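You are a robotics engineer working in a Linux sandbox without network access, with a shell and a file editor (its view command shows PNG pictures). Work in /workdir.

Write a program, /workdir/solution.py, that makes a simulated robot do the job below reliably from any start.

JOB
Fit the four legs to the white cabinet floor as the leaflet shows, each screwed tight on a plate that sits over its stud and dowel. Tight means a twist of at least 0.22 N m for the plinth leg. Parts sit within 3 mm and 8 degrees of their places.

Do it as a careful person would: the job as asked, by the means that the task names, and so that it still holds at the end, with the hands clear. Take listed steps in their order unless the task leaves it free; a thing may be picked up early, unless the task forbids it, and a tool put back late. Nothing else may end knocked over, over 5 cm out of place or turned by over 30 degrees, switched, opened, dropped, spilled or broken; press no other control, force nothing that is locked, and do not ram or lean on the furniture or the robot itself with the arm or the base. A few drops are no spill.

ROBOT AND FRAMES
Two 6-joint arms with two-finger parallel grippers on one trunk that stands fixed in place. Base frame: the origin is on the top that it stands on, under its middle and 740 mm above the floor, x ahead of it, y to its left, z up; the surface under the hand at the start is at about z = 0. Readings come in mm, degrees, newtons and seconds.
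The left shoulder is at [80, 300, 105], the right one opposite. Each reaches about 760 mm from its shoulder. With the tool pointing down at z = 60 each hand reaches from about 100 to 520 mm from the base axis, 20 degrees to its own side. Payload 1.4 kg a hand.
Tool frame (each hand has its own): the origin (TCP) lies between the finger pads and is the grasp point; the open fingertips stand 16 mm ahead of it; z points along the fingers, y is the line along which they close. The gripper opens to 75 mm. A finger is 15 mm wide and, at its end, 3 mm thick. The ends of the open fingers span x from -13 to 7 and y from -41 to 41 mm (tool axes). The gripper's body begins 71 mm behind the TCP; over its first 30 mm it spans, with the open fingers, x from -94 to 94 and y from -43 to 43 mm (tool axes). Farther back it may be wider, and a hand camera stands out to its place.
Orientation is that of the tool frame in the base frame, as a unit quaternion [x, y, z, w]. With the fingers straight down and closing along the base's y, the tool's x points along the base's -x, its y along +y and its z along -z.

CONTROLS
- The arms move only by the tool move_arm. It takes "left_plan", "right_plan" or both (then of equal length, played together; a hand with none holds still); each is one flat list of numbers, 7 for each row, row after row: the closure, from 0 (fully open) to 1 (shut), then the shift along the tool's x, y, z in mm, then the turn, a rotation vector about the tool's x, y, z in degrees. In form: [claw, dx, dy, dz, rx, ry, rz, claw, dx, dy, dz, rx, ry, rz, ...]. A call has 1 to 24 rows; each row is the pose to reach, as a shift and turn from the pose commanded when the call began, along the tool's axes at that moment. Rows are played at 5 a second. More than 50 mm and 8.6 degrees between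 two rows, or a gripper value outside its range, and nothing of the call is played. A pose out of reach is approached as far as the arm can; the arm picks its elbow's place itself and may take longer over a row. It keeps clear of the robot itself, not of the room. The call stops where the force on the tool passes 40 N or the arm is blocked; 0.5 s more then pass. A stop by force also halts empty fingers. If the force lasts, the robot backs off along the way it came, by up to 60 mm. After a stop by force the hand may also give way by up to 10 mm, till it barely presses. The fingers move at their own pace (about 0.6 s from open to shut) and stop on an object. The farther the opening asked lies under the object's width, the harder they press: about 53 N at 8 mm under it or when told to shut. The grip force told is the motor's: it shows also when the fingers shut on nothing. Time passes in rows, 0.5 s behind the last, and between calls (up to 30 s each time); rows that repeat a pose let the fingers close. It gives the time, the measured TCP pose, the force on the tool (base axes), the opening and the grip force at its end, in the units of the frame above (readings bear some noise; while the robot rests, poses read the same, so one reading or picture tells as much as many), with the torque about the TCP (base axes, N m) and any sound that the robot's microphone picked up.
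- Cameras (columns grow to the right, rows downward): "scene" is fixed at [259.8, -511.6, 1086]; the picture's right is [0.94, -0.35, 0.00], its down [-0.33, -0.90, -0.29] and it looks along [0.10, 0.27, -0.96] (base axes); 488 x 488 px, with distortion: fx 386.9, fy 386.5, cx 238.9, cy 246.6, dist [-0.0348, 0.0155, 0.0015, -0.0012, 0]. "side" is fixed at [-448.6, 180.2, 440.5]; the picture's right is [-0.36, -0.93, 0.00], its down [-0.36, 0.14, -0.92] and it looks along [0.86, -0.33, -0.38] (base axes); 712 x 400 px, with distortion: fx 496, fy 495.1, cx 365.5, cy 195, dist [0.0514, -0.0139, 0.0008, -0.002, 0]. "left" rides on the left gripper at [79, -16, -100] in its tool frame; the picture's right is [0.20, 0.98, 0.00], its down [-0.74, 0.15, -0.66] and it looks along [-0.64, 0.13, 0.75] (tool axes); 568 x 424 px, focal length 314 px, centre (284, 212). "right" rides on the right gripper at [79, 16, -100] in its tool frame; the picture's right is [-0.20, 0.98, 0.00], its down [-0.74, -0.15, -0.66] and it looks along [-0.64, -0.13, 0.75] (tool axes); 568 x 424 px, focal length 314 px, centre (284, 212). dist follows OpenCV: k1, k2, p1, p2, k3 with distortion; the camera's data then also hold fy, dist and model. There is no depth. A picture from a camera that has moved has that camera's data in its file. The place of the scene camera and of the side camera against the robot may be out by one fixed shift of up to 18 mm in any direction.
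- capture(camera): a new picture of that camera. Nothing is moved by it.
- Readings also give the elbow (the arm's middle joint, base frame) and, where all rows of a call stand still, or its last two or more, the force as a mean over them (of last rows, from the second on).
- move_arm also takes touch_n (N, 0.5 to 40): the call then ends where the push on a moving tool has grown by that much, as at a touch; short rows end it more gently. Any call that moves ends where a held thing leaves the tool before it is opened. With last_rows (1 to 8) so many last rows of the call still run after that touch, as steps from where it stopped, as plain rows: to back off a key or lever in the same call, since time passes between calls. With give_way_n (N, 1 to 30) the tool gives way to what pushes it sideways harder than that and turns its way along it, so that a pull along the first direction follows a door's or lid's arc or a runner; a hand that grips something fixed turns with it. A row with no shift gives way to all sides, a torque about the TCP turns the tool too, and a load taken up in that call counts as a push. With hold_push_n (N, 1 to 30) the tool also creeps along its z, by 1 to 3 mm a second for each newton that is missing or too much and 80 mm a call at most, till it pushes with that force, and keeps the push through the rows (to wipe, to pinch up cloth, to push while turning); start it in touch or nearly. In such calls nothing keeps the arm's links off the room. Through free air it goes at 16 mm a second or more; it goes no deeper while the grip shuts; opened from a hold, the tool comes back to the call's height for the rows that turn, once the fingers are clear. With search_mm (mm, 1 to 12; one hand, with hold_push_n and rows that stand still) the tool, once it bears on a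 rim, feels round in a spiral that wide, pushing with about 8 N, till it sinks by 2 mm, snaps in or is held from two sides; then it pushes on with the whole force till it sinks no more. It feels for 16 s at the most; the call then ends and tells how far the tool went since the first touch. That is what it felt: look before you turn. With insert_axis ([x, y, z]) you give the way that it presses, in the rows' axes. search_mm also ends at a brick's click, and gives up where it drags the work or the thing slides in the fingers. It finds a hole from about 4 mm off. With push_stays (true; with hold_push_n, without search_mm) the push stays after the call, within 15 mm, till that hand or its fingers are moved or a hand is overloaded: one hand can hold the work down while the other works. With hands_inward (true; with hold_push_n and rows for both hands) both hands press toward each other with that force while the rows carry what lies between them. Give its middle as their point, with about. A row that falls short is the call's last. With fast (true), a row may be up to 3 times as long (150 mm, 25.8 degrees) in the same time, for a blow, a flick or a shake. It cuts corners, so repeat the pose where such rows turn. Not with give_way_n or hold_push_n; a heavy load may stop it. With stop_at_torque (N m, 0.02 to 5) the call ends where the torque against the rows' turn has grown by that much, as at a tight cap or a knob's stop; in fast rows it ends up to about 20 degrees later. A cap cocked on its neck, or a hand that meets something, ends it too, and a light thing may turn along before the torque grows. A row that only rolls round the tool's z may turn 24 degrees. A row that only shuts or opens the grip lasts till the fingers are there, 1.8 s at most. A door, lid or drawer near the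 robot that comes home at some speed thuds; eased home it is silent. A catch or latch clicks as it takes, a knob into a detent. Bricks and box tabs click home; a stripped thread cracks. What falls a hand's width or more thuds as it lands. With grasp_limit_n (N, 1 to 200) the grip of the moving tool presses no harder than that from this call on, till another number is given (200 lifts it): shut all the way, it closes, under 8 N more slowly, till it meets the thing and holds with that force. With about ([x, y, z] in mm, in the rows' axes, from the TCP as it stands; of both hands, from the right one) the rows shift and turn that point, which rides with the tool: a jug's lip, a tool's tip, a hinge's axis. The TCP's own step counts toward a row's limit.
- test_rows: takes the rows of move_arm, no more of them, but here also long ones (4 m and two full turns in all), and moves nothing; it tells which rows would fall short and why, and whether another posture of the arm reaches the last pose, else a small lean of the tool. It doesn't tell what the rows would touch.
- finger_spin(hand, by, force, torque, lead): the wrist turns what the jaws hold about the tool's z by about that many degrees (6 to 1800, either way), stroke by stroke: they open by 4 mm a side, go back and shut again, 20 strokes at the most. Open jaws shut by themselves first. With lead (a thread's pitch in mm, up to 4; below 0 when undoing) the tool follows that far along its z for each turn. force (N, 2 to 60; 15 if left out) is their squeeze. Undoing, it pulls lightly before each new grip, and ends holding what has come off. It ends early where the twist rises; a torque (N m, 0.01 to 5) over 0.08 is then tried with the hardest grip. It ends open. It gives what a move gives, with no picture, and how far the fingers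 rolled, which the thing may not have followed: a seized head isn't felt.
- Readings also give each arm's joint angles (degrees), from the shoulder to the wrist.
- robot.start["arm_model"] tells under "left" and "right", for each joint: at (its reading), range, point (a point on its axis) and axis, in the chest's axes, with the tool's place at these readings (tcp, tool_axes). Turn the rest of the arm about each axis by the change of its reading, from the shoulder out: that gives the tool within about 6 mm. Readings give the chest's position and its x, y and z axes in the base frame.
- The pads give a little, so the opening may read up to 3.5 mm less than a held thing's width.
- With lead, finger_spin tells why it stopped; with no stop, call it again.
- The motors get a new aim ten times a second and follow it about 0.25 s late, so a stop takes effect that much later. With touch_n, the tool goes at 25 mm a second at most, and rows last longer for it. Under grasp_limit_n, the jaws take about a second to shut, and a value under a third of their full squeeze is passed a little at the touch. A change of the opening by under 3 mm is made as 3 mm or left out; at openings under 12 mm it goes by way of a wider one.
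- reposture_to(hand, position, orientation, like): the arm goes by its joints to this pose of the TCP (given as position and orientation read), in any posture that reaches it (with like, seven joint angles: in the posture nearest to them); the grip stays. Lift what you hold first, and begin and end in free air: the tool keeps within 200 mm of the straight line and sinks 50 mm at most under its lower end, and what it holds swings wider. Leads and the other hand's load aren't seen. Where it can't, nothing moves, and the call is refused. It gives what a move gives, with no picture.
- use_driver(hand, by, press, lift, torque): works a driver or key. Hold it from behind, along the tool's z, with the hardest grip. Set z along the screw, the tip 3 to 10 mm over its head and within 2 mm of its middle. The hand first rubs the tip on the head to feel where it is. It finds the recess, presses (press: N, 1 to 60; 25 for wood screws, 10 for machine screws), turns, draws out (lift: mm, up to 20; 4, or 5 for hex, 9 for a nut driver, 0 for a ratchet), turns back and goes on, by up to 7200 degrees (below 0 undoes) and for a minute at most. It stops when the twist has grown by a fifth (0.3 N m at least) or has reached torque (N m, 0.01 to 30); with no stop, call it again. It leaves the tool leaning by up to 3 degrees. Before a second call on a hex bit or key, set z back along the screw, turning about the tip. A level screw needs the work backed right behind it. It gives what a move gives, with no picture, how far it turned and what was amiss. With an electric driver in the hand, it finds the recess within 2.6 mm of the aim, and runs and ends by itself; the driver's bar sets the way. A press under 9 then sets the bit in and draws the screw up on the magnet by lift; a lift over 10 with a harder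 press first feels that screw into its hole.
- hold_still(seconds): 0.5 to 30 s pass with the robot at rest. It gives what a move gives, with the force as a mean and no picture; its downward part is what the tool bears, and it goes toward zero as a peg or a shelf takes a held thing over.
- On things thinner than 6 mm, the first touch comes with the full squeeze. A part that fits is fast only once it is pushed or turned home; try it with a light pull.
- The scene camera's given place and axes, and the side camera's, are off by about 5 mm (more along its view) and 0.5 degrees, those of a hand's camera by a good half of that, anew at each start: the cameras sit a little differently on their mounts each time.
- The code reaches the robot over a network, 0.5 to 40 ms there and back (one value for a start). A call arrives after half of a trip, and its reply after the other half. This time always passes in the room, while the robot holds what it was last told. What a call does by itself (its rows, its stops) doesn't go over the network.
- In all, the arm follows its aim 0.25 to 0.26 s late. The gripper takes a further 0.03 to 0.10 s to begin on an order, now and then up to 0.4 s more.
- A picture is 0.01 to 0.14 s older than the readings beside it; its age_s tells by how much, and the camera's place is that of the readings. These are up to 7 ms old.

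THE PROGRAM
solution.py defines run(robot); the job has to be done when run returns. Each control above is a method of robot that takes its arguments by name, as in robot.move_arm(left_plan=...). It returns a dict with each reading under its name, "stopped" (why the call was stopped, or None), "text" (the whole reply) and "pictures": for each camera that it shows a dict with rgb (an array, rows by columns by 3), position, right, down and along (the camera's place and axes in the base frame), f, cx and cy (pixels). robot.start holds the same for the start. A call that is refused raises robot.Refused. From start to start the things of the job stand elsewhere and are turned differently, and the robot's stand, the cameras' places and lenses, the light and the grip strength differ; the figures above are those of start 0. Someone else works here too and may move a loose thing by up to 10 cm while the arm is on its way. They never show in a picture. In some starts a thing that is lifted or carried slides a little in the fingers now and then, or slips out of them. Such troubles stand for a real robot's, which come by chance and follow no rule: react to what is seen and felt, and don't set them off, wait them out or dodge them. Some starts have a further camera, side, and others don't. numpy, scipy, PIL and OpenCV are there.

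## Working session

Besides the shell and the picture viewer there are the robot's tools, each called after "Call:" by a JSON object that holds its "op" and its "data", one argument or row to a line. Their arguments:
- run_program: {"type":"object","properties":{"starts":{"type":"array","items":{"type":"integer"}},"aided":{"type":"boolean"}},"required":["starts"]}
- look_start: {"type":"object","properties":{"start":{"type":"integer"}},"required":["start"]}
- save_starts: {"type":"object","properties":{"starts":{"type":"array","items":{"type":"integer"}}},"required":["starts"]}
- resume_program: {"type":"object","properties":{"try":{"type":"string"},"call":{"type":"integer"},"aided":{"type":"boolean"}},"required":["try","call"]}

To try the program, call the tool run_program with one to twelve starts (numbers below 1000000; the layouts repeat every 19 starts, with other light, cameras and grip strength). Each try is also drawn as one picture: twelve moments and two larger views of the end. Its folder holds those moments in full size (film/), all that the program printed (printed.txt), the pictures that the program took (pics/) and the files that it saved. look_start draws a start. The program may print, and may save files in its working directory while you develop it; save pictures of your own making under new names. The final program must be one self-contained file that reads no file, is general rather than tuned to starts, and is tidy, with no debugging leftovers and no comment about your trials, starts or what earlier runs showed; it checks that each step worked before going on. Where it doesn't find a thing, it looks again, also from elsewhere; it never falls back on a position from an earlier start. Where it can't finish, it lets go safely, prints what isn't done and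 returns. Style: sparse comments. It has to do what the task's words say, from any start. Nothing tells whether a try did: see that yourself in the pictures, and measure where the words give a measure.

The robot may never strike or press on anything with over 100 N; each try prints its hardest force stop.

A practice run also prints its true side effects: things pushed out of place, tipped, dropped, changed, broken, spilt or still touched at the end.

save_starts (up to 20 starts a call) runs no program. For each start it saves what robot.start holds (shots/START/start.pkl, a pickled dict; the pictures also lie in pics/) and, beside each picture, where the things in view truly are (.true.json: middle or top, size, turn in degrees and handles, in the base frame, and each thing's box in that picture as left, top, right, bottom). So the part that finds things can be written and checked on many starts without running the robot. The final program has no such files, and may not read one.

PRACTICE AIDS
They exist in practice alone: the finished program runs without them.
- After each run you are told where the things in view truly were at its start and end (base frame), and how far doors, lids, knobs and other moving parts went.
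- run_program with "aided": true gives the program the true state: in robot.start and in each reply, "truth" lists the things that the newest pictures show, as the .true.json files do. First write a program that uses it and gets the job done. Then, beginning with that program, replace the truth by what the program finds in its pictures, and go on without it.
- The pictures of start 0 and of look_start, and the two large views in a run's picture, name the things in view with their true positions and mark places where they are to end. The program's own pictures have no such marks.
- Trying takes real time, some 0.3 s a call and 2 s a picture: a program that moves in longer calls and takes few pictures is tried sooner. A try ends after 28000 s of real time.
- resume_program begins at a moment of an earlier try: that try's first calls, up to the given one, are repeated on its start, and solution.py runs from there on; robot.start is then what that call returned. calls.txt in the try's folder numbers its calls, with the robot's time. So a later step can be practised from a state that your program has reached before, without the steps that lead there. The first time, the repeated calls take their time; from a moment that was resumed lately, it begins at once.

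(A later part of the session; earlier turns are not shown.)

```bash
cd /workdir && cat src/b_vision.py
```

```text
# ---------------------------------------------------------------- pictures

def sample(image, uv, outside=0):
    uv = np.asarray(uv, np.float32)
    flat = uv.reshape(-1, uv.shape[-2], 2)
    return cv2.remap(image, flat, None, cv2.INTER_LINEAR, borderValue=outside).reshape(uv.shape[:-1])


def hull(uv):
    """Indices of the convex outline's corners, and its edges' outward normals."""
    index = cv2.convexHull(uv.astype(np.float32), returnPoints=False)[:, 0]
    edge = np.roll(uv[index], -1, 0) - uv[index]
    normal = np.c_[edge[:, 1], -edge[:, 0]] / np.maximum(norm(edge), 1e-9)[:, None]
    return index, normal * np.sign(np.sum(normal * (uv[index] - uv[index].mean(0))))


def fill(mask, uv, value=1):
    corners = cv2.convexHull(np.clip(uv, -4000, 4000).astype(np.float32))
    cv2.fillConvexPoly(mask, np.round(corners * 16).astype(np.int32), value, shift=4)


def grown(mask, pixels):
    return cv2.dilate(mask, cv2.getStructuringElement(cv2.MORPH_ELLIPSE, (2 * pixels + 1, 2 * pixels + 1)))


@dataclass
class Fit:
    pose: np.ndarray
    match: float            # share of the visible outline that lies on an edge
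    seen: float             # share of the outline that is visible
    information: np.ndarray


class View:
    """A picture, where it was taken from, and which of its pixels are covered."""

    def __init__(self, picture, pose=None):
        self.picture, self.rgb = picture, picture["rgb"].astype(np.float32)
        self.focal = np.array([picture["f"], picture.get("fy", picture["f"])])
        self.centre = np.array([picture["cx"], picture["cy"]])
        self.dist = picture.get("dist")
        axes = np.array([picture["right"], picture["down"], picture["along"]], float).T
        self.pose = frame(rotation(rotvec(axes)), picture["position"]) if pose is None else pose
        self.covered = np.zeros(self.rgb.shape[:2], np.uint8)
        self.level = float(np.percentile(self.rgb[..., 0], 75))

    def local(self, P):
        return (P - self.pose[:3, 3]) @ self.pose[:3, :3]

    def project(self, P):
        X = self.local(P)
        xy = X[..., :2] / np.maximum(X[..., 2:], 5)
        if self.dist is not None:
            k1, k2, p1, p2 = self.dist[:4]
            x, y = xy[..., 0], xy[..., 1]
            r = np.minimum(x * x + y * y, 1.5)
            bend = np.stack([2 * p1 * x * y + p2 * (r + 2 * x * x), p1 * (r + 2 * y * y) + 2 * p2 * x * y], -1)
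            xy = xy * (1 + k1 * r + k2 * r * r)[..., None] + bend
        return xy * self.focal + self.centre

    def cover(self, solids, pixels):
        mask = np.zeros_like(self.covered)
        for P in solids:
            P = P[self.local(P)[:, 2] > 5]
            if len(P) > 2:
                fill(mask, self.project(P))
        self.covered = self.covered | grown(mask, pixels)

    def visible(self, P):
        uv = self.project(P)
        inside = ((uv > 2) & (uv < np.array(self.covered.shape[::-1]) - 3)).all(-1)
        return inside & (self.local(P)[..., 2] > 20) & (sample(self.covered, uv) == 0)

    def shows(self, part):
        return self.visible(np.vstack(part.solids())).mean() > 0.8

    def whiteness(self):
        red, blue = cv2.blur(self.rgb[..., 0], (3, 3)), cv2.blur(self.rgb[..., 2], (3, 3))
        ratio = blue / (red + 5)
        wood = np.percentile(ratio[red > 0.7 * self.level], 8)
        return np.clip((ratio - wood - 0.13) / 0.1, 0, 1) * np.clip((red / self.level - 0.55) / 0.2, 0, 1)

    def outline(self, shape, M):
        """Points on the shape's outline, the way from dark to bright across it in the picture, and their weights."""
        points, normals, weights, hulls = [np.zeros((0, 3))], [np.zeros((0, 2))], [np.zeros(0)], []
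        for k, P in enumerate(shape.solids):
            P = apply(M, P)
            if self.local(P)[:, 2].min() > 20:
                uv = self.project(P)
                index, normal = hull(uv)
                hulls.append((k, P[index], uv[index], normal))
        for k, P, uv, normal in hulls:
            run = np.r_[0, np.cumsum(norm(np.roll(uv, -1, 0) - uv))]
            at = np.arange(0, run[-1] - 1e-3, np.clip(run[-1] / 50, 1.2, 3))
            i = np.searchsorted(run, at, "right") - 1
            X = P[i] + (np.roll(P, -1, 0) - P)[i] * ((at - run[i]) / np.diff(run)[i])[:, None]
            beyond, free = self.project(X) + 1.5 * normal[i], np.ones(len(X), bool)
            for other, _, corners, sides in hulls:
                if other != k:
                    free &= (beyond @ sides.T - np.sum(corners * sides, 1)).max(1) > 0.8
            points.append(X[free]), normals.append(normal[i][free])
            weights.append(np.full(free.sum(), shape.trust[k] if shape.trust else 1.0))
        if shape.rims:
            P, way = shape.rims(point(inv(M), self.pose[:3, 3]))
            uv = self.project(apply(M, P))
            along = self.project(apply(M, P + np.cross(way, UP))) - uv
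            normal = np.c_[along[:, 1], -along[:, 0]] / np.maximum(norm(along), 1e-9)[:, None]
            normal *= np.sign(np.sum(normal * (self.project(apply(M, P + way)) - uv), 1))[:, None]
            points.append(apply(M, P)), normals.append(normal), weights.append(np.ones(len(P)))
        return np.vstack(points), np.vstack(normals), np.concatenate(weights)

    def edges(self, shape, uv, normal, reach):
        """How far along its normal the nearest sharp edge lies from each point, and how clear it is (0 to 1)."""
        image = np.ascontiguousarray(self.rgb[..., shape.channel])
        t = np.arange(-reach - 3.5, reach + 3.6, 0.5)
        line = uv[:, None] + t[:, None] * normal[:, None]
        along = np.c_[-normal[:, 1], normal[:, 0]][:, None]
        profile = sum(sample(image, line + k * along, np.nan) for k in (-1.5, -0.5, 0.5, 1.5)) / 4
        at = [profile[:, 6 + k:len(t) - 6 + k] for k in range(-6, 7)]
        rise = np.nan_to_num(at[8] - at[4] + at[7] - at[5])
        sharp = np.nan_to_num((rise - 0.4 * (at[12] - at[0])) / (at[6] + 0.15 * self.level)) * np.sign(rise)
        sharp *= np.where(rise > 0, 1, shape.reversed) * (sample(self.covered, line[:, 6:-6]) == 0)
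        a, b, c = np.abs(rise[:, :-2]), np.abs(rise[:, 1:-1]), np.abs(rise[:, 2:])
        clear = np.tanh(np.maximum(sharp[:, 1:-1] - 0.04, 0) / 0.25) * (b >= np.maximum(a, c))
        k = np.arange(len(uv)), (clear * np.exp(-0.5 * (t[7:-7] / reach) ** 2)).argmax(1)
        return t[7:-7][k[1]] + 0.25 * np.clip((a - c)[k] / np.minimum((a - 2 * b + c)[k], -1e-6), -1, 1), clear[k]

    def slopes(self, P, normal, pivot):
        """Pixels that each outline point moves along its normal per unit of a twist about the pivot."""
        X = self.local(P)
        n = normal * self.focal / X[:, 2:]
        g = np.c_[n, -np.sum(n * X[:, :2], 1) / X[:, 2]] @ self.pose[:3, :3].T
        return np.c_[g, np.cross(P - pivot, g)]

    def fit(self, shape, M, sigma, reaches=(8, 4, 2, 2), pivot=(0, 0, 0), prior=None):
        """Pull the shape's outline onto the picture's edges, staying within about sigma of the prior."""
        to_pivot, stiffness = shift(*pivot), np.diag(1 / sigma ** 2)
        prior, now = (M if prior is None else prior) @ to_pivot, M @ to_pivot
        for reach in reaches:
            P, normal, weight = self.outline(shape, now @ inv(to_pivot))
            seen = self.visible(P) if len(P) else np.zeros(0, bool)
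            if seen.sum() < 12:
                return Fit(M, 0.0, 0.0, np.zeros((6, 6)))
            P, normal, weight = P[seen], normal[seen], weight[seen]
            offset, clear = self.edges(shape, self.project(P), normal, reach)
            J, pull, step = self.slopes(P, normal, now[:3, 3]), between(now, prior), np.zeros(6)
            for scale in (reach, reach / 2, reach / 4, reach / 4):
                w = weight * clear / (1 + ((offset - J @ step) / scale) ** 2) ** 2
                information = J.T @ (J * w[:, None])
                step = np.linalg.solve(information + stiffness, J.T @ (w * offset) + stiffness @ pull)
            now = moved(now, step)
        match = np.average(np.minimum(2 * clear, 1) * (np.abs(offset - J @ step) < 1), weights=weight)
        return Fit(now @ inv(to_pivot), float(match), float(seen.mean()), information)

    def align(self, image, inner, outer, M, sigma, rng, about=None, rounds=7, tries=500):
        """Search round M for the pose at which the image is high at the inner points and low at the outer ones."""
        about = M if about is None else about
        P, n = apply(inv(about) @ M, np.r_[inner, outer]), len(inner)
        mean, cov = np.zeros(6), np.eye(6)
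        for _ in range(rounds):
            x = rng.multivariate_normal(mean, cov, tries)
            X = apply(moved(about, x * sigma), P)
            seen, value = self.visible(X), sample(image, self.project(X))
            seen = seen[:, :n] & seen[:, n:]
            score = np.sum((value[:, :n] - value[:, n:]) * seen, 1) / (seen.sum(1) + 0.05 * n)
            best = np.argsort(0.004 * np.sum(x * x, 1) - score)[:tries // 12]
            mean, cov = x[best].mean(0), np.cov(x[best].T) * 1.5 + 1e-6 * np.eye(6)
        return moved(about, mean * sigma) @ inv(about) @ M, float(score[best].mean())


class Plan:
    """A picture laid out on a level plane, on a grid of square cells."""

    def __init__(self, view, low, high, z, cell):
        self.view, self.low, self.z, self.cell = view, np.asarray(low, float), z, cell
        size = np.ceil((np.asarray(high) - low) / cell).astype(int)
        self.xy = grid(*map(np.arange, size[::-1]))[:, ::-1].reshape(size[1], size[0], 2) * cell + low
        P = np.dstack([self.xy, np.full(self.xy.shape[:2], float(z))])
        self.uv, self.seen = view.project(P), view.visible(P)

    def take(self, image):
        step = np.median(norm(np.diff(self.uv, axis=1))[self.seen[:, 1:]]) if self.seen[:, 1:].any() else 1
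        return sample(cv2.GaussianBlur(image, (0, 0), step / 2.5) if step > 1.5 else image, self.uv)

    def darkness(self):
        warm = self.take(2 * self.view.rgb[..., 0] - self.view.rgb[..., 2]) * self.seen
        smooth, size = cv2.GaussianBlur(warm, (0, 0), 5 / self.cell), np.ones((2 * int(40 / self.cell) + 1,) * 2)
        around = np.maximum(cv2.erode(cv2.dilate(smooth, size), size), 0.5 * self.view.level)
        return np.where(self.seen, np.clip((0.72 - warm / around) / 0.3, 0, 1), 0.4).astype(np.float32)

    def stencil(self, solids, xy, half):
        """Weights that sum up the solids' shadow on the plane, less a band round it."""
        eye, mask = self.view.pose[:3, 3], np.zeros((2 * half + 1,) * 2, np.uint8)
        for P in solids:
            on_plane = eye + (P - eye) * ((self.z - eye[2]) / np.minimum(P[:, 2:] - eye[2], -1))
            fill(mask, (on_plane[:, :2] - xy) / self.cell + half)
        inside = 1 - grown(1 - mask, 1) / 2 - (1 - mask) / 2
        band = grown(mask, 3) - mask
        return (inside / max(inside.sum(), 1) - band / max(band.sum(), 1)).astype(np.float32)


@dataclass(eq=False)
class Part:
    kind: str
    pose: np.ndarray
    score: float = 1.0
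    failures: int = 0

    @property
    def shape(self):
        return PLATE if self.kind == "plate" else LEG

    @property
    def core(self):
        return (0, 0, 9) if self.kind == "plate" else (0, 0, LEG_LENGTH / 2)

    @property
    def middle(self):
        return point(self.pose, self.core)

    @property
    def upright(self):
        return self.pose[2, 2] > 0.9

    @property
    def balls(self):
        if self.kind == "plate":
            return np.r_[np.c_[ring(17, 9, n=6), np.full(6, 9)], [(TAIL + 5, 0, 5, 6)]]
        return np.r_[[(0, 0, z, 15) for z in (13, 33, 53)], np.c_[ring(15, FOOT_AT, n=6), np.full(6, 9)]]

    def solids(self):
        return [apply(self.pose, P) for P in self.shape.solids]

    def spine(self):
        return apply(self.pose, [(0, 0, 9), (20, 0, 4)] if self.kind == "plate" else grid([0], [0], [10, 30, 50, 72]))

    def distance(self, other):
        return norm(self.spine()[:, None, :2] - other.spine()[None, :, :2]).min()

    def resembles(self, other):
        return self.kind == other.kind and norm(self.spine()[:, :2] - other.spine()[:, :2]).max() < 10


def refine(view, part, close, reaches):
    """Fit a part that rests on something; a close view also tells its height and tilt."""
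    if not close:
        sigma = spread((15, 15, 0.5), (0.5, 0.5, 20))
    elif part.upright:
        sigma = spread((10, 10, 3), (1.5, 1.5, 15))
    else:
        sigma = spread((10, 10, 6), (10, 10, 15))
    return view.fit(part.shape, part.pose, sigma, reaches, part.core)


def snap(view, part, sigma, rng, tries=10):
    """The best fit of a part from several first guesses round its supposed pose."""
    core = shift(*part.core)
    guesses = moved(part.pose @ core, np.r_[np.zeros((1, 6)), rng.normal(0, 0.7, (tries - 1, 6))] * sigma) @ inv(core)
    fits = [view.fit(part.shape, M, sigma, (9, 6, 3, 2, 2), part.core, part.pose) for M in guesses]
    return max(fits, key=lambda fit: fit.match * fit.seen ** 0.3)


def find_parts(view, low, high, floor, close, cell=3.0, half=24, slack=9):
    """All plates and legs in a stretch of the bench; floor(xy) is the height that they rest on."""
    border = (half + slack) * cell
    plan = Plan(view, np.asarray(low) - border, np.asarray(high) + border, 14, cell)
    dark = plan.darkness()
    blob = cv2.GaussianBlur(dark, (0, 0), 9 / cell) - cv2.GaussianBlur(dark, (0, 0), 36 / cell)
    peaks = (blob > 0.22) & (blob >= cv2.dilate(blob, np.ones((11, 11)))) & plan.seen
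    edge, found = half + slack, []
    for row, col in np.argwhere(peaks[edge:-edge, edge:-edge]) + edge:
        window, xy = dark[row - edge:row + edge + 1, col - edge:col + edge + 1], plan.xy[row, col]
        for kind, place, turns in (("plate", standing, 24), ("leg", leg_lying, 24), ("leg", standing, 1)):
            tried = []
            for yaw in np.arange(turns) * 15 * DEG:
                stencil = plan.stencil(Part(kind, place(xy, yaw, floor(xy))).solids(), xy, half)
                _, score, _, at = cv2.minMaxLoc(cv2.matchTemplate(window, stencil, cv2.TM_CCORR))
                tried.append((score, place(xy + (np.array(at) - slack) * cell, yaw, floor(xy))))
            for k, (score, pose) in enumerate(tried):
                best_nearby = max(tried[(k + j) % turns][0] for j in range(-4, 5))
                if score >= max(best_nearby, max(t[0] for t in tried) - 0.08, 0.33):
                    fit = refine(view, Part(kind, pose), close, (10, 6, 3, 2, 2) if close else (3, 2, 1.5))
                    if fit.seen > 0.45 and fit.match > 0.45:
                        found.append(Part(kind, fit.pose, score * fit.match))
    parts = []
    for part in sorted(found, key=lambda p: -p.score):
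        if all(part.distance(other) > 26 for other in parts):
            parts.append(part)
    return parts


def find_board(view):
    """The white rectangle on the bench, its x pointing away from the robot."""
    white = view.whiteness()
    plan = Plan(view, (-150, -900), (900, 900), BOARD_TOP, 6)
    seen, level = plan.seen.astype(np.float32), plan.take(white) * plan.seen
    x, y = np.meshgrid(*[np.arange(-40, 41) * plan.cell] * 2)
    best = (0, None)
    for yaw in np.arange(-90, 90, 3) * DEG:
        c, s = math.cos(yaw), math.sin(yaw)
        out = np.maximum(np.abs(c * x + s * y) - 110, np.abs(c * y - s * x) - 165)
        means = []
        for mask in (out < -40, (out < 0) & (out > -25), (out > 4) & (out < 28)):
            kernel = (mask / mask.sum()).astype(np.float32)
            means.append(cv2.filter2D(level, -1, kernel) / (cv2.filter2D(seen, -1, kernel) + 0.1))
        _, score, _, (col, row) = cv2.minMaxLoc(np.minimum(means[0], means[1]) - means[2])
        if score > best[0]:
            best = (score, frame(spin(2, yaw), np.r_[plan.xy[row, col], BOARD_TOP]))
    if best[0] < 0.5:
        return None
    fit = view.fit(board_shape(), best[1], spread((20, 20, 10), (0.3, 0.3, 5)), (5, 3, 2, 1.5))
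    return fit.pose if fit.match > 0.5 and fit.seen > 0.4 else None


def snap_board(view, M, sigma, about, rng):
    """Lay the board on the white patch that its expected place overlaps most."""
    expected = np.zeros_like(view.covered)
    fill(expected, view.project(apply(M, grid((-110, 110), (-165, 165), [0]))))
    labels = cv2.connectedComponents(1 - grown((view.whiteness() < 0.5).astype(np.uint8), 2))[1]
    patch = labels == np.bincount(labels[(expected > 0) & (labels > 0)], minlength=2).argmax()
    patch = cv2.GaussianBlur(grown(patch.astype(np.uint8), 2).astype(np.float32), (0, 0), 2)
    rim, way = rectangle_rim(110, 165, 22)
    inner, outer = (np.vstack([rim + s * d * way for d in (4, 14, 32, 60)]) for s in (1, -1))
    return max((view.align(patch, inner, outer, M, sigma, rng, about, 10) for _ in range(2)), key=lambda t: t[1])[0]


def leaflet_face(M):
    """The pose of the printed face, for a leaflet whose lower edge has its middle at M."""
    return M @ frame(spin(1, LEAFLET_LEAN - math.pi / 2)) @ shift(LEAFLET_SIZE[1] / 2, 0, 0)


def find_leaflet(view, board, rng):
    white = cv2.GaussianBlur(view.whiteness(), (0, 0), 1.5)
    rim, way = rectangle_rim(LEAFLET_SIZE[1] / 2, LEAFLET_SIZE[0] / 2, 12)
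    inner, outer = (apply(leaflet_face(np.eye(4)), rim + d * way) for d in (6, -9))
    tries = [view.align(white, inner, outer, board @ shift(x, y, -BOARD_TOP), spread((25, 30, 0), (0, 0, 7)), rng)
             for x in (170, 230) for y in (-60, 0, 60)]
    return max(tries, key=lambda t: t[1])[0]
```

```bash
cd /workdir && cat src/c_arm.py
```

```text
# ---------------------------------------------------------------- one arm

FULL_OPENING = 75.0
# What the readings miss: the base's shift, joint offsets, sag per N m of three joints, the camera's mount.
ERROR_GUESS = np.r_[np.zeros(9), np.array([0.06, 0.2, 0.15]) * DEG, np.zeros(6)]
ERROR_SPREAD = np.r_[15, 15, 1.5, np.full(6, 2.5 * DEG), np.array([0.06, 0.15, 0.2]) * DEG, spread(3, 0.3)]


def bend(errors, q):
    return errors[3:9] + gravity_torques(q) * np.r_[0, errors[9:12], 0, 0]


def whitener(fit, pivot, sigma):
    """Weights for a fitted pose that is also uncertain by sigma about the pivot."""
    lever = np.eye(6)
    lever[:3, 3:] = np.cross(np.eye(3), fit.pose[:3, 3] - pivot).T
    cov = inv(fit.information / 6 + np.diag(spread(50, 10) ** -2)) + lever @ np.diag(sigma ** 2) @ lever.T
    return np.linalg.cholesky(inv(cov)).T


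class Arm:
    """Poses and joint angles are true ones here, as far as the arm's errors are known."""

    def __init__(self, robot, side):
        self.robot, self.side, self.reply = robot, side, robot.start
        self.errors, self.board_sightings, self.finger_sightings = ERROR_GUESS, [], []
        self.calibrated = False
        self.gap = FULL_OPENING
        self.part, self.hold, self.width = None, None, 0.0
        self.bad_poses = []
        self.nominal_mount = camera_mount(side)
        self.aim_q = self.read_q

    def read(self, name):
        return np.asarray(self.reply[f"{self.side}_{name}"], float)

    @property
    def read_pose(self):
        return frame(Rotation.from_quat(self.read("orientation")).as_matrix(), self.read("position"))

    @property
    def read_q(self):
        return inverse(SHOULDER[self.side], self.read_pose)

    @property
    def base(self):
        return SHOULDER[self.side] + self.errors[:3]

    @property
    def q(self):
        q = self.read_q
        return q + bend(self.errors, q)

    @property
    def pose(self):
        return forward(self.base, self.q)

    @property
    def aim(self):
        return forward(self.base, self.aim_q + bend(self.errors, self.aim_q))

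    @property
    def load(self):
        """The pose of the part in the hand."""
        return self.pose @ self.hold

    @property
    def mount(self):
        return moved(self.nominal_mount, self.errors[12:])

    @property
    def opening(self):
        return float(self.read("opening"))

    def as_read(self, q):
        return q - bend(self.errors, q - bend(self.errors, q))

    def solve(self, M):
        return inverse(self.base, M)

    def play_left(self, q):
        """The least angle that any joint has left before its limit."""
        q = self.as_read(q)
        return np.minimum(q - LOWER, UPPER - q).min(-1)

    def balls(self, q, opening=None, load=True):
        joints, M = skeleton(self.base, q)
        hand = hand_balls(self.side, self.opening if opening is None else opening)
        if load and self.part:
            hand = np.r_[hand, carried(self.hold, self.part.balls)]
        return np.concatenate([carried(M, hand), link_balls(joints, q)], -2)

    def hand_solids(self):
        body = grid((-96, 12), (-50, 50), (-68, -100))
        return [apply(self.pose, P) for P in finger_solids(self.opening) + [body]]

    def solids(self):
        links = solids_of(np.r_[[np.r_[self.base - 85 * UP, 45]], self.balls(self.q)[-10:]])
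        hand = solids_of(carried(self.pose, hand_balls(self.side, self.opening)[-5:]))
        return ([np.r_[a, b] for a, b in zip(links, links[1:])] + [np.vstack(hand[:2]), np.vstack(hand[2:])]
                + self.hand_solids() + [self.base + grid((-38, 38), (-102, 102), (-105, -101))])

    # moving

    def play(self, poses, touching=False, **options):
        """Go through the poses. In free air the rows count from the measured pose, which makes up for what
        the soft arm trails by; in touch they count from the last aim, so that no push builds up."""
        q = self.as_read(self.solve(np.array(poses)))
        if not touching:
            self.aim_q = self.read_q
        for i in range(0, len(q), 24):
            rows = forward(SHOULDER[self.side], np.vstack([self.aim_q, q[i:i + 24]]))
            self.send(inv(rows[0]) @ rows[1:], **options)
            self.aim_q = self.read_q if self.reply["stopped"] else q[i:i + 24][-1]
            if self.part and self.opening < self.width - 9:
                raise Dropped(f"the {self.part.kind} slipped out of the {self.side} hand")
            if self.reply["stopped"]:
                return False
        return True

    def rows(self, steps):
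        claws = np.full(len(steps), np.clip(1 - self.gap / 75.6, 0, 1))
        return {f"{self.side}_plan": np.c_[claws, steps[:, :3, 3], rotvec(steps[:, :3, :3]) / DEG].ravel().tolist()}

    def may_pass(self, corners):
        """Whether the robot lets the arm go through these joint angles; it keeps its own distance from itself."""
        q = np.vstack([np.linspace(a, b, 24 // (len(corners) - 1) + 1)[1:] for a, b in zip(corners, corners[1:])])
        steps = inv(self.read_pose) @ forward(SHOULDER[self.side], self.as_read(q))
        return "would meet" not in self.robot.test_rows(**self.rows(steps))["text"]

    def send(self, steps, **options):
        self.reply = self.robot.move_arm(**self.rows(steps), **options)
        if "out of reach" in self.reply["text"]:
            debug("SHORT", self.side, None, (), [l for l in self.reply["text"].split("\n") if "out of reach" in l][0][-110:])
        if self.reply["stopped"]:
            debug("STOP", self.side, None, (), self.reply["stopped"], self.reply["t"], self.read("ft_force"), self.read("torque"))

    def line(self, M, step=20.0, **options):
        here = self.aim if options.get("touching") else self.pose
        twist = between(here, M)
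        n = max(1, math.ceil(norm(twist[:3]) / step), math.ceil(norm(twist[3:]) / (6 * DEG)))
        return self.play(moved(here, np.outer(np.arange(1, n + 1) / n, twist)), **options)

    def follow(self, goal):
        """Go straight to these joint angles, starting and ending slowly."""
        poses = forward(self.base, np.linspace(self.q, goal, 300))
        steps = between(poses[:-1], poses[1:])
        run = np.r_[0, np.cumsum(np.maximum(norm(steps[:, :3]) / 42, norm(steps[:, 3:]) / (7 * DEG)))]
        rows = np.arange(1, math.ceil(run[-1]) + 3)
        marks = np.cumsum(np.minimum(1, 0.34 * np.minimum(rows, rows[::-1])))
        return self.play(poses[np.minimum(np.searchsorted(run, marks * run[-1] / marks[-1]), len(poses) - 1)])

    def settle(self, M, mm=0.8, degrees=0.6, tries=6):
        for _ in range(tries):
            off = between(self.pose, M)
            if norm(off[:3]) < mm and norm(off[3:]) < degrees * DEG:
                break
            if not self.line(M):
                return False
        return norm(between(self.pose, M)[:3]) < 4 * mm + 2

    def set_gap(self, gap):
        self.gap = gap
        self.send(np.eye(4)[None])

    # seeing

    def look(self):
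        self.reply = self.robot.hold_still(seconds=0.5)
        return self.view_of(self.robot.capture(camera=self.side)["pictures"][self.side])

    def view_of(self, picture):
        view = View(picture, self.pose @ self.mount)
        view.cover(self.hand_solids(), 5 if self.finger_sightings else 16)
        return view

    def sight_fingers(self, view):
        """Learn the camera's mount from the fingertips' outline."""
        tips = View(view.picture, self.mount)
        tips.covered[265:] = 1
        shape = Shape(finger_solids(self.opening)[:4])
        fit = tips.fit(shape, np.eye(4), spread(4, 0.3), (16, 10, 6, 3, 2, 2))
        if fit.match > 0.7:
            self.finger_sightings.append((inv(self.mount) @ fit.pose, whitener(fit, 0, spread(0.7, 2))))
            self.reckon()
        return fit

    def sight_board(self, view, fit, board):
        weights = whitener(fit, self.pose[:3, 3], spread(0.8, 0.25))
        self.board_sightings.append((self.read_q, inv(view.pose) @ fit.pose, weights, board))
        self.reckon()

    def misfits(self, errors):
        mount, out = moved(self.nominal_mount, errors[12:]), [(errors - ERROR_GUESS) / ERROR_SPREAD]
        if self.board_sightings:
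            q, seen, weights, board = map(np.array, zip(*self.board_sightings))
            tool = forward(SHOULDER[self.side] + errors[:3], q + bend(errors, q))
            out.append((weights @ between(board, tool @ mount @ seen)[..., None]).ravel())
        if self.finger_sightings:
            seen, weights = map(np.array, zip(*self.finger_sightings))
            out.append((weights @ between(np.eye(4), mount @ seen)[..., None]).ravel())
        return np.concatenate(out)

    def reckon(self):
        self.errors = least_squares(self.misfits, self.errors, x_scale=ERROR_SPREAD, loss="soft_l1", f_scale=2).x
```

```bash
cd /workdir && cat src/d_room.py src/e_look.py
```

```text
# ---------------------------------------------------------------- keeping clear

CLUTTER = 28.0      # things lower than this are not looked for
TIP_BALLS = 14


def block(M, half, radius=0.0):
    """A box about M's origin, widened sideways by radius; a cylinder if it has no width of its own."""
    return inv(M), np.array(half, float), radius


def upright_cylinder(M, radius, low, high):
    return block(M @ shift(0, 0, (low + high) / 2), (0, 0, (high - low) / 2), radius)


def pedestal(arm):
    return upright_cylinder(frame(p=arm.base), 45, -105, 45)


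def part_blocks(part):
    if part.kind == "leg":
        return [upright_cylinder(part.pose, 15, 0, 68), upright_cylinder(part.pose, 24, 68, LEG_LENGTH)]
    return [upright_cylinder(part.pose, 19, 0, PLATE_HEIGHT), block(part.pose @ shift(8, 0, 2), (14, 0, 2), 24)]


def gaps_to(balls, blocks, limit=60.0):
    """Each ball's distance from the nearest block, up to a limit."""
    flat = balls.reshape(-1, 4).astype(np.float32)
    gaps = np.full(len(flat), limit, np.float32)
    for to_local, half, radius in blocks:
        to_local = to_local.astype(np.float32)
        beyond = np.abs(to_local[:3, :3] @ flat[:, :3].T + to_local[:3, 3:]) - half[:, None].astype(np.float32)
        near = np.flatnonzero(beyond.max(0) < flat[:, 3] + (radius + limit))
        x, y, z = np.maximum(beyond[:, near], 0)
        gaps[near] = np.minimum(gaps[near], np.hypot(np.maximum(np.hypot(x, y) - radius, 0), z) - flat[near, 3])
    return gaps.reshape(balls.shape[:-1])


class Room:
    """What is known of the things around the robot."""

    def __init__(self, arms, rng):
        self.arms, self.rng = arms, rng
        self.board = self.leaflet = None
        self.loose, self.mistaken = [], []
        self.fitted = {"plate": {}, "leg": {}}

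    def things(self):
        return self.loose + [part for parts in self.fitted.values() for part in parts.values()]

    def board_shape(self):
        plated = list(self.fitted["plate"])
        return board_shape([i for i in range(len(SEATS)) if i not in plated], plated)

    def missing(self, kind):
        return len(SEATS) - len(self.fitted[kind])

    def candidates(self, kind):
        """The likeliest loose parts of a kind, as many as are still needed."""
        return sorted((part for part in self.loose if part.kind == kind), key=lambda p: -p.score)[:self.missing(kind)]

    def mistaken_near(self, part):
        """How often a close look has found nothing where this part seems to be."""
        return sum(part.resembles(other) for other in self.mistaken)

    def floor(self, xy):
        local = apply(inv(self.board), np.concatenate([xy, 0 * xy[..., :1]], -1).reshape(-1, 3))
        return BOARD_TOP * (np.abs(local[:, :2]) < (110, 165)).all(1).reshape(np.shape(xy)[:-1])

    def on_bench(self, p):
        return (np.abs(point(inv(self.board), p)[:2]) < (420, 690)).all()

    def spots(self):
        """Places on the bench where a part could lie within reach."""
        P = apply(self.board, grid(np.arange(-400, 401, 40), np.arange(-680, 681, 40), [0]))
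        reach = np.min([norm(P[:, :2] - arm.base[:2]) for arm in self.arms], 0)
        free = gaps_to(np.c_[P, np.full(len(P), 10.0)], [self.leaflet_block()]) > 0
        return P[free & (P[:, 0] > 0) & (reach > 90) & (reach < 780) & (norm(P[:, :2]) > 90)]

    def leaflet_block(self):
        return block(leaflet_face(self.leaflet) @ shift(0, 0, -60), (LEAFLET_SIZE[1] / 2, LEAFLET_SIZE[0] / 2, 64))

    def behind_leaflet(self, eyes, P):
        a, b = (apply(inv(leaflet_face(self.leaflet)), X) for X in (eyes, P))
        a, b = a[:, None], b[None]
        crossing = a + (b - a) * (a[..., 2:] / (a[..., 2:] - b[..., 2:] + 1e-9))
        within = (np.abs(crossing[..., :2]) < np.array(LEAFLET_SIZE[::-1]) / 2 + 20).all(-1)
        return within & (a[..., 2] * b[..., 2] < 0)

    def leaflet_solid(self):
        return apply(leaflet_face(self.leaflet), grid(*[(-size / 2, size / 2) for size in LEAFLET_SIZE[::-1]], [0]))

    def blocks(self, arm, without=(), other_arm=True):
        B = self.board
        blocks = [block(B @ shift(0, 0, -9), (110, 165, 9)),
                  block(B @ shift(1000, 0, 0), (510, 2000, 2000)), block(B @ shift(0, -1520, 0), (2000, 500, 2000)),
                  self.leaflet_block()]
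        blocks += [block(B @ shift(0, y, -6), (36, 15, 12)) for y in (-180, 180)]
        blocks += [upright_cylinder(B @ S, 5, 0, STUD_HEIGHT) for S in SEATS]
        blocks += [upright_cylinder(B @ S @ shift(TAIL, 0, 0), 4, 0, 10) for S in SEATS]
        blocks += [b for part in self.things() if part not in without for b in part_blocks(part)]
        robot = [POST + np.r_[arm.errors[:3], 0]]
        for other in self.arms:
            if other is not arm:
                blocks.append(upright_cylinder(frame(p=other.base), 65, -105, 60 if other_arm else 330))
                if other_arm:
                    robot.append(other.balls(other.q)[[0, 1, 20, 21, 28, 34, 40, 41, *range(-10, 0)]] + (0, 0, 0, 15))
        return blocks + [upright_cylinder(frame(p=b[:3]), b[3], -0.8 * b[3], 0.8 * b[3]) for b in np.vstack(robot)]

    def clearance(self, arm, q, blocks):
        """How far the arm and its load keep from everything, low clutter included."""
        balls = arm.balls(q)
        hand = balls[..., :-10, :]
        own = gaps_to(hand, [pedestal(arm)]).min(-1)
        return np.minimum(np.minimum(gaps_to(balls, blocks), balls[..., 2] - balls[..., 3] - CLUTTER).min(-1), own)

    def route(self, arm, goal, margin):
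        """Corners of a free way from the arm's joint angles to the goal's, or None."""
        blocks, start = self.blocks(arm), arm.q
        ends = self.clearance(arm, np.array([start, goal]), blocks)

        def free(corners):
            q = np.vstack([np.linspace(a, b, 2 + int(np.abs(b - a).max() / (2 * DEG)))
                           for a, b in zip(corners, corners[1:])])
            run = np.r_[0, np.cumsum(norm(np.diff(forward(arm.base, q)[:, :3, 3], axis=0)))]
            needed = np.minimum(margin, np.minimum(ends[0] + 0.15 * run, ends[1] + 0.15 * (run[-1] - run)) - 3)
            return (self.clearance(arm, q, blocks) >= needed).all()

        if free([start, goal]):
            return [start, goal]
        for attempt in range(900):
            size = (6 + attempt / 8) * DEG
            lift = np.array([0, -1, 0.3, 0.5, 0, 0]) * size * self.rng.uniform(0.2, 1.3, (2, 1))
            along = np.sort(self.rng.uniform(0, 1, (2, 1)), 0) if attempt % 2 else np.array([[0], [1]])
            vias = start + (goal - start) * along + lift + self.rng.normal(0, 0.4 * size, (2, 6))
            corners = [start, *np.clip(vias, LOWER + 8 * DEG, UPPER - 8 * DEG), goal]
            if free(corners):
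                return next((c for c in (corners[:2] + corners[3:], corners[:1] + corners[2:]) if free(c)), corners)
        return None


# ---------------------------------------------------------------- finding things

FOLDED = np.array([0, 0, 80, 82, 0, 0]) * DEG
PARKING = (100, 138, 62, 20, -20)


class Surveyor:
    """Finds the things, moves the arms about, and calibrates them on the board."""

    def __init__(self, robot):
        self.robot, self.rng = robot, np.random.default_rng(0)
        self.arms = [Arm(robot, side) for side in SHOULDER]
        self.room = Room(self.arms, self.rng)
        self.scene_pose = None

    def go(self, arm, q):
        for margin in (25, 45, 25, 15) if arm.calibrated else (45, 60, 45, 30):
            corners = self.room.route(arm, q, margin)
            if corners and arm.may_pass(corners) and all(arm.follow(corner) for corner in corners[1:]):
                return
        arm.bad_poses.append(forward(arm.base, q))
        raise Failed(f"no free way for the {arm.side} arm")

    def go_to(self, arm, M):
        q = arm.solve(M)
        if arm.play_left(q) < -3 * DEG:
            raise Failed(f"the {arm.side} arm does not reach")
        self.go(arm, q)

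    def park(self, arm, first=PARKING[0]):
        """Fold the arm up, turned outward by the first of these angles that is free."""
        blocks = self.room.blocks(arm)
        for turn in (first,) + PARKING:
            q = FOLDED + np.r_[turn * DEG * (1 if arm.side == "left" else -1), np.zeros(5)]
            if self.room.clearance(arm, q, blocks) > 50:
                if np.abs(arm.q - q).max() > 8 * DEG:
                    self.go(arm, q)
                return

    def scene_view(self, picture=None):
        view = View(picture or self.robot.capture(camera="scene")["pictures"]["scene"], self.scene_pose)
        view.cover(solids_of(POST) + [P for arm in self.arms for P in arm.solids()], 4)
        return view

    def find_board(self, view):
        """Fix the board's place and the leaflet's, and set the scene camera right against the board."""
        seen = find_board(view)
        if seen is None:
            return False
        if self.room.board is None:
            self.room.board = frame(spin(2, heading(seen[:3, 0])), np.r_[seen[:2, 3], BOARD_TOP])
        self.scene_pose = view.pose = self.room.board @ inv(seen) @ view.pose
        self.room.leaflet = find_leaflet(view, self.room.board, self.rng)
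        return True

    def first_look(self):
        view = self.scene_view(self.robot.start["pictures"]["scene"])
        for turn in (None,) + PARKING[:2]:
            if self.find_board(view):
                break
            for arm in self.arms:
                out = arm.q[0] if turn is None else turn * DEG * (1 if arm.side == "left" else -1)
                arm.follow(FOLDED + np.r_[out, np.zeros(5)])
            view = self.scene_view()
        if self.room.board is None and not self.find_board(view):
            raise Failed("the cabinet floor was not found")
        self.survey(view)
        for arm in self.arms:
            self.park(arm)
        self.find_board(self.scene_view())
        for _ in self.further_looks(rounds=1):
            if all(sum(part.score > 0.42 for part in self.room.candidates(kind)) == len(SEATS) for kind in KINDS):
                break

    def overview(self, turn=PARKING[0]):
        """Survey the bench with the arms parked."""
        for arm in self.arms:
            self.park(arm, turn)
        return self.survey(self.scene_view())

    def survey(self, view, close=False):
        """Bring the list of loose parts up to date as far as the view shows them."""
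        room = self.room
        fitted = [part for parts in room.fitted.values() for part in parts.values()]
        view.cover([room.leaflet_solid()] + [P for part in fitted for P in part.solids()], 2)
        corners = apply(room.board, grid((-420, 420), (-690, 690), [0]))[:, :2]
        if close:
            corners = view.pose[:2, 3] + grid((-450, 450), (-450, 450))
        found = [part for part in find_parts(view, corners.min(0), corners.max(0), room.floor, close)
                 if room.on_bench(part.middle) and part.score > 0.3 and room.mistaken_near(part) < 2]
        for old in list(room.loose):
            new = min(found, key=old.distance, default=None)
            if new and old.distance(new) < 26:
                if old.resembles(new) or (new.score < old.score and not view.shows(old)):
                    old.score = max(old.score, new.score)
                    found.remove(new)
                else:
                    room.loose.remove(old)
            elif view.shows(old) and not close:
                room.loose.remove(old)
        room.loose += found
        debug("survey", None, view, [(p.shape, p.pose) for p in room.loose], [(p.kind, *p.middle[:2].round().tolist(), round(p.score, 2)) for p in room.loose])
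        return view

    def further_looks(self, rounds=2):
        """Look from one place after another, pausing after each look: with the scene camera, then with the
        hands at what that did not show, and in a second round at everything."""
        spots = self.room.spots()
        around, need = spots[:, None] + ring(40, 0, n=6), np.ones(len(spots))
        for turn in PARKING[:4]:
            need[self.overview(turn).visible(around).all(1)] = 0
            yield
        for _ in range(rounds):
            for arm in self.arms:
                mine = (spots[:, 1] * np.sign(arm.base[1]) > -100) & (need > 0)
                q, sees = self.viewpoints(arm, spots[mine], spots) if mine.any() else ([], [])
                while len(q) and (sees @ need).max() >= 1:
                    best = np.argmax(sees @ need)
                    need[sees[best]] *= 0.45
                    self.make_ready(arm)
                    try:
                        self.go(arm, q[best])
                    except Failed:
                        continue
                    need[self.survey(arm.look(), close=True).visible(around).all(1) & sees[best]] = 0
                    yield
            need[:] = 1

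    def make_ready(self, arm):
        for other in self.arms:
            if other is not arm:
                self.park(other)
        if not arm.calibrated:
            self.calibrate(arm)

    def sight_board(self, arm, view, doubt=1.0):
        """The board as this view shows it, or None. The arm learns from it."""
        room, M, believed = self.room, self.room.board, arm.pose
        view.cover([P for part in room.loose + list(room.fitted["leg"].values()) for P in part.solids()], 3)
        if doubt > 1:
            M = snap_board(view, M, doubt * spread((5, 5, 3), 0.7), arm.pose, self.rng)
        fit = view.fit(room.board_shape(), M, spread(6, 1.5), (12, 8, 4, 2, 2))
        debug("board", arm.side, view, [(room.board_shape(), fit.pose)], fit.match, fit.seen,
              between(room.board, fit.pose) / spread(1, 1))
        if fit.match < 0.78 or fit.seen < (0.35 if doubt > 1 else 0.025):
            return None
        arm.sight_board(view, fit, room.board)
        return arm.pose @ inv(believed) @ fit.pose

    def viewpoints(self, arm, aims, P, n=6000):
        """Free joint angles from which the hand's camera looks at one of the aims, and the points it sees from each."""
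        room, rng = self.room, self.rng
        aims = rng.choice(aims, n) + rng.normal(0, 30, (n, 3)) * (1, 1, 0)
        R = (spin(2, heading(aims - arm.base) + rng.uniform(-0.7, 0.7, n))
             @ spin(1, math.pi - rng.uniform(-15, 60, n) * DEG) @ spin(0, rng.uniform(-0.5, 0.5, n))
             @ spin(2, rng.uniform(-2, 2, n)))
        sight = R @ arm.mount[:3, :3] @ np.array([0, -0.25, 0.97])
        q = arm.solve(frame(R, aims - sight * rng.uniform(230, 380, (n, 1)) - R @ arm.mount[:3, 3]))
        q = q[(arm.play_left(q) > 5 * DEG) & (sight[:, 2] < -0.55)]
        q = q[room.clearance(arm, q, room.blocks(arm)) > 45]
        cameras = forward(arm.base, q) @ arm.mount
        X = apply(inv(cameras), P)
        x, y = X[..., 0] / np.maximum(X[..., 2], 1), X[..., 1] / np.maximum(X[..., 2], 1)
        between_fingers = (np.abs(x + 0.05 * np.sign(arm.base[1])) < 0.22) & (y < 0.35)
        in_picture = (np.abs(x) < 0.83) & (y > -0.6) & ((y < 0.25 * np.abs(x) - 0.15) | between_fingers)
        steep = norm(X) < 2 * cameras[:, 2, 3:]
        return q, in_picture & steep & ~room.behind_leaflet(cameras[:, :3, 3], P)

    def calibrate(self, arm, doubts=(5, 3, 2, 1.5, 1.5, 1.2, 1.2)):
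        board = self.room.board
        q, sees = self.viewpoints(arm, board[None, :3, 3], apply(board, rectangle_rim(110, 165, 20)[0]))
        share = sees.mean(1)
        if len(q) < len(doubts):
            raise Failed(f"the {arm.side} hand cannot look at the board")
        good, used = share >= min(0.5, np.quantile(share, 0.7)), []
        q, share = q[good], share[good]
        arm.gap, arm.board_sightings = FULL_OPENING, []
        for _ in range(2 * len(doubts)):
            novelty = np.min([norm((q - u) * (1, 1, 1, 1, 1.5, 0.5)) for u in used] + [np.ones(len(q))], 0)
            best = np.argmax(novelty + share - 0.15 * np.abs(q - arm.q).max(1))
            used.append(q[best])
            self.go(arm, q[best])
            view = arm.look()
            arm.sight_fingers(view)
            self.sight_board(arm, arm.view_of(view.picture), doubts[len(arm.board_sightings)])
            if len(arm.board_sightings) == len(doubts):
                arm.calibrated = True
                debug("calibrated", arm.side, None, (), arm.errors / np.r_[1, 1, 1, [DEG] * 9, spread(1, 1)], np.abs(arm.misfits(arm.errors)).max())
                return
        raise Failed(f"the {arm.side} hand's camera does not find the board")
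```

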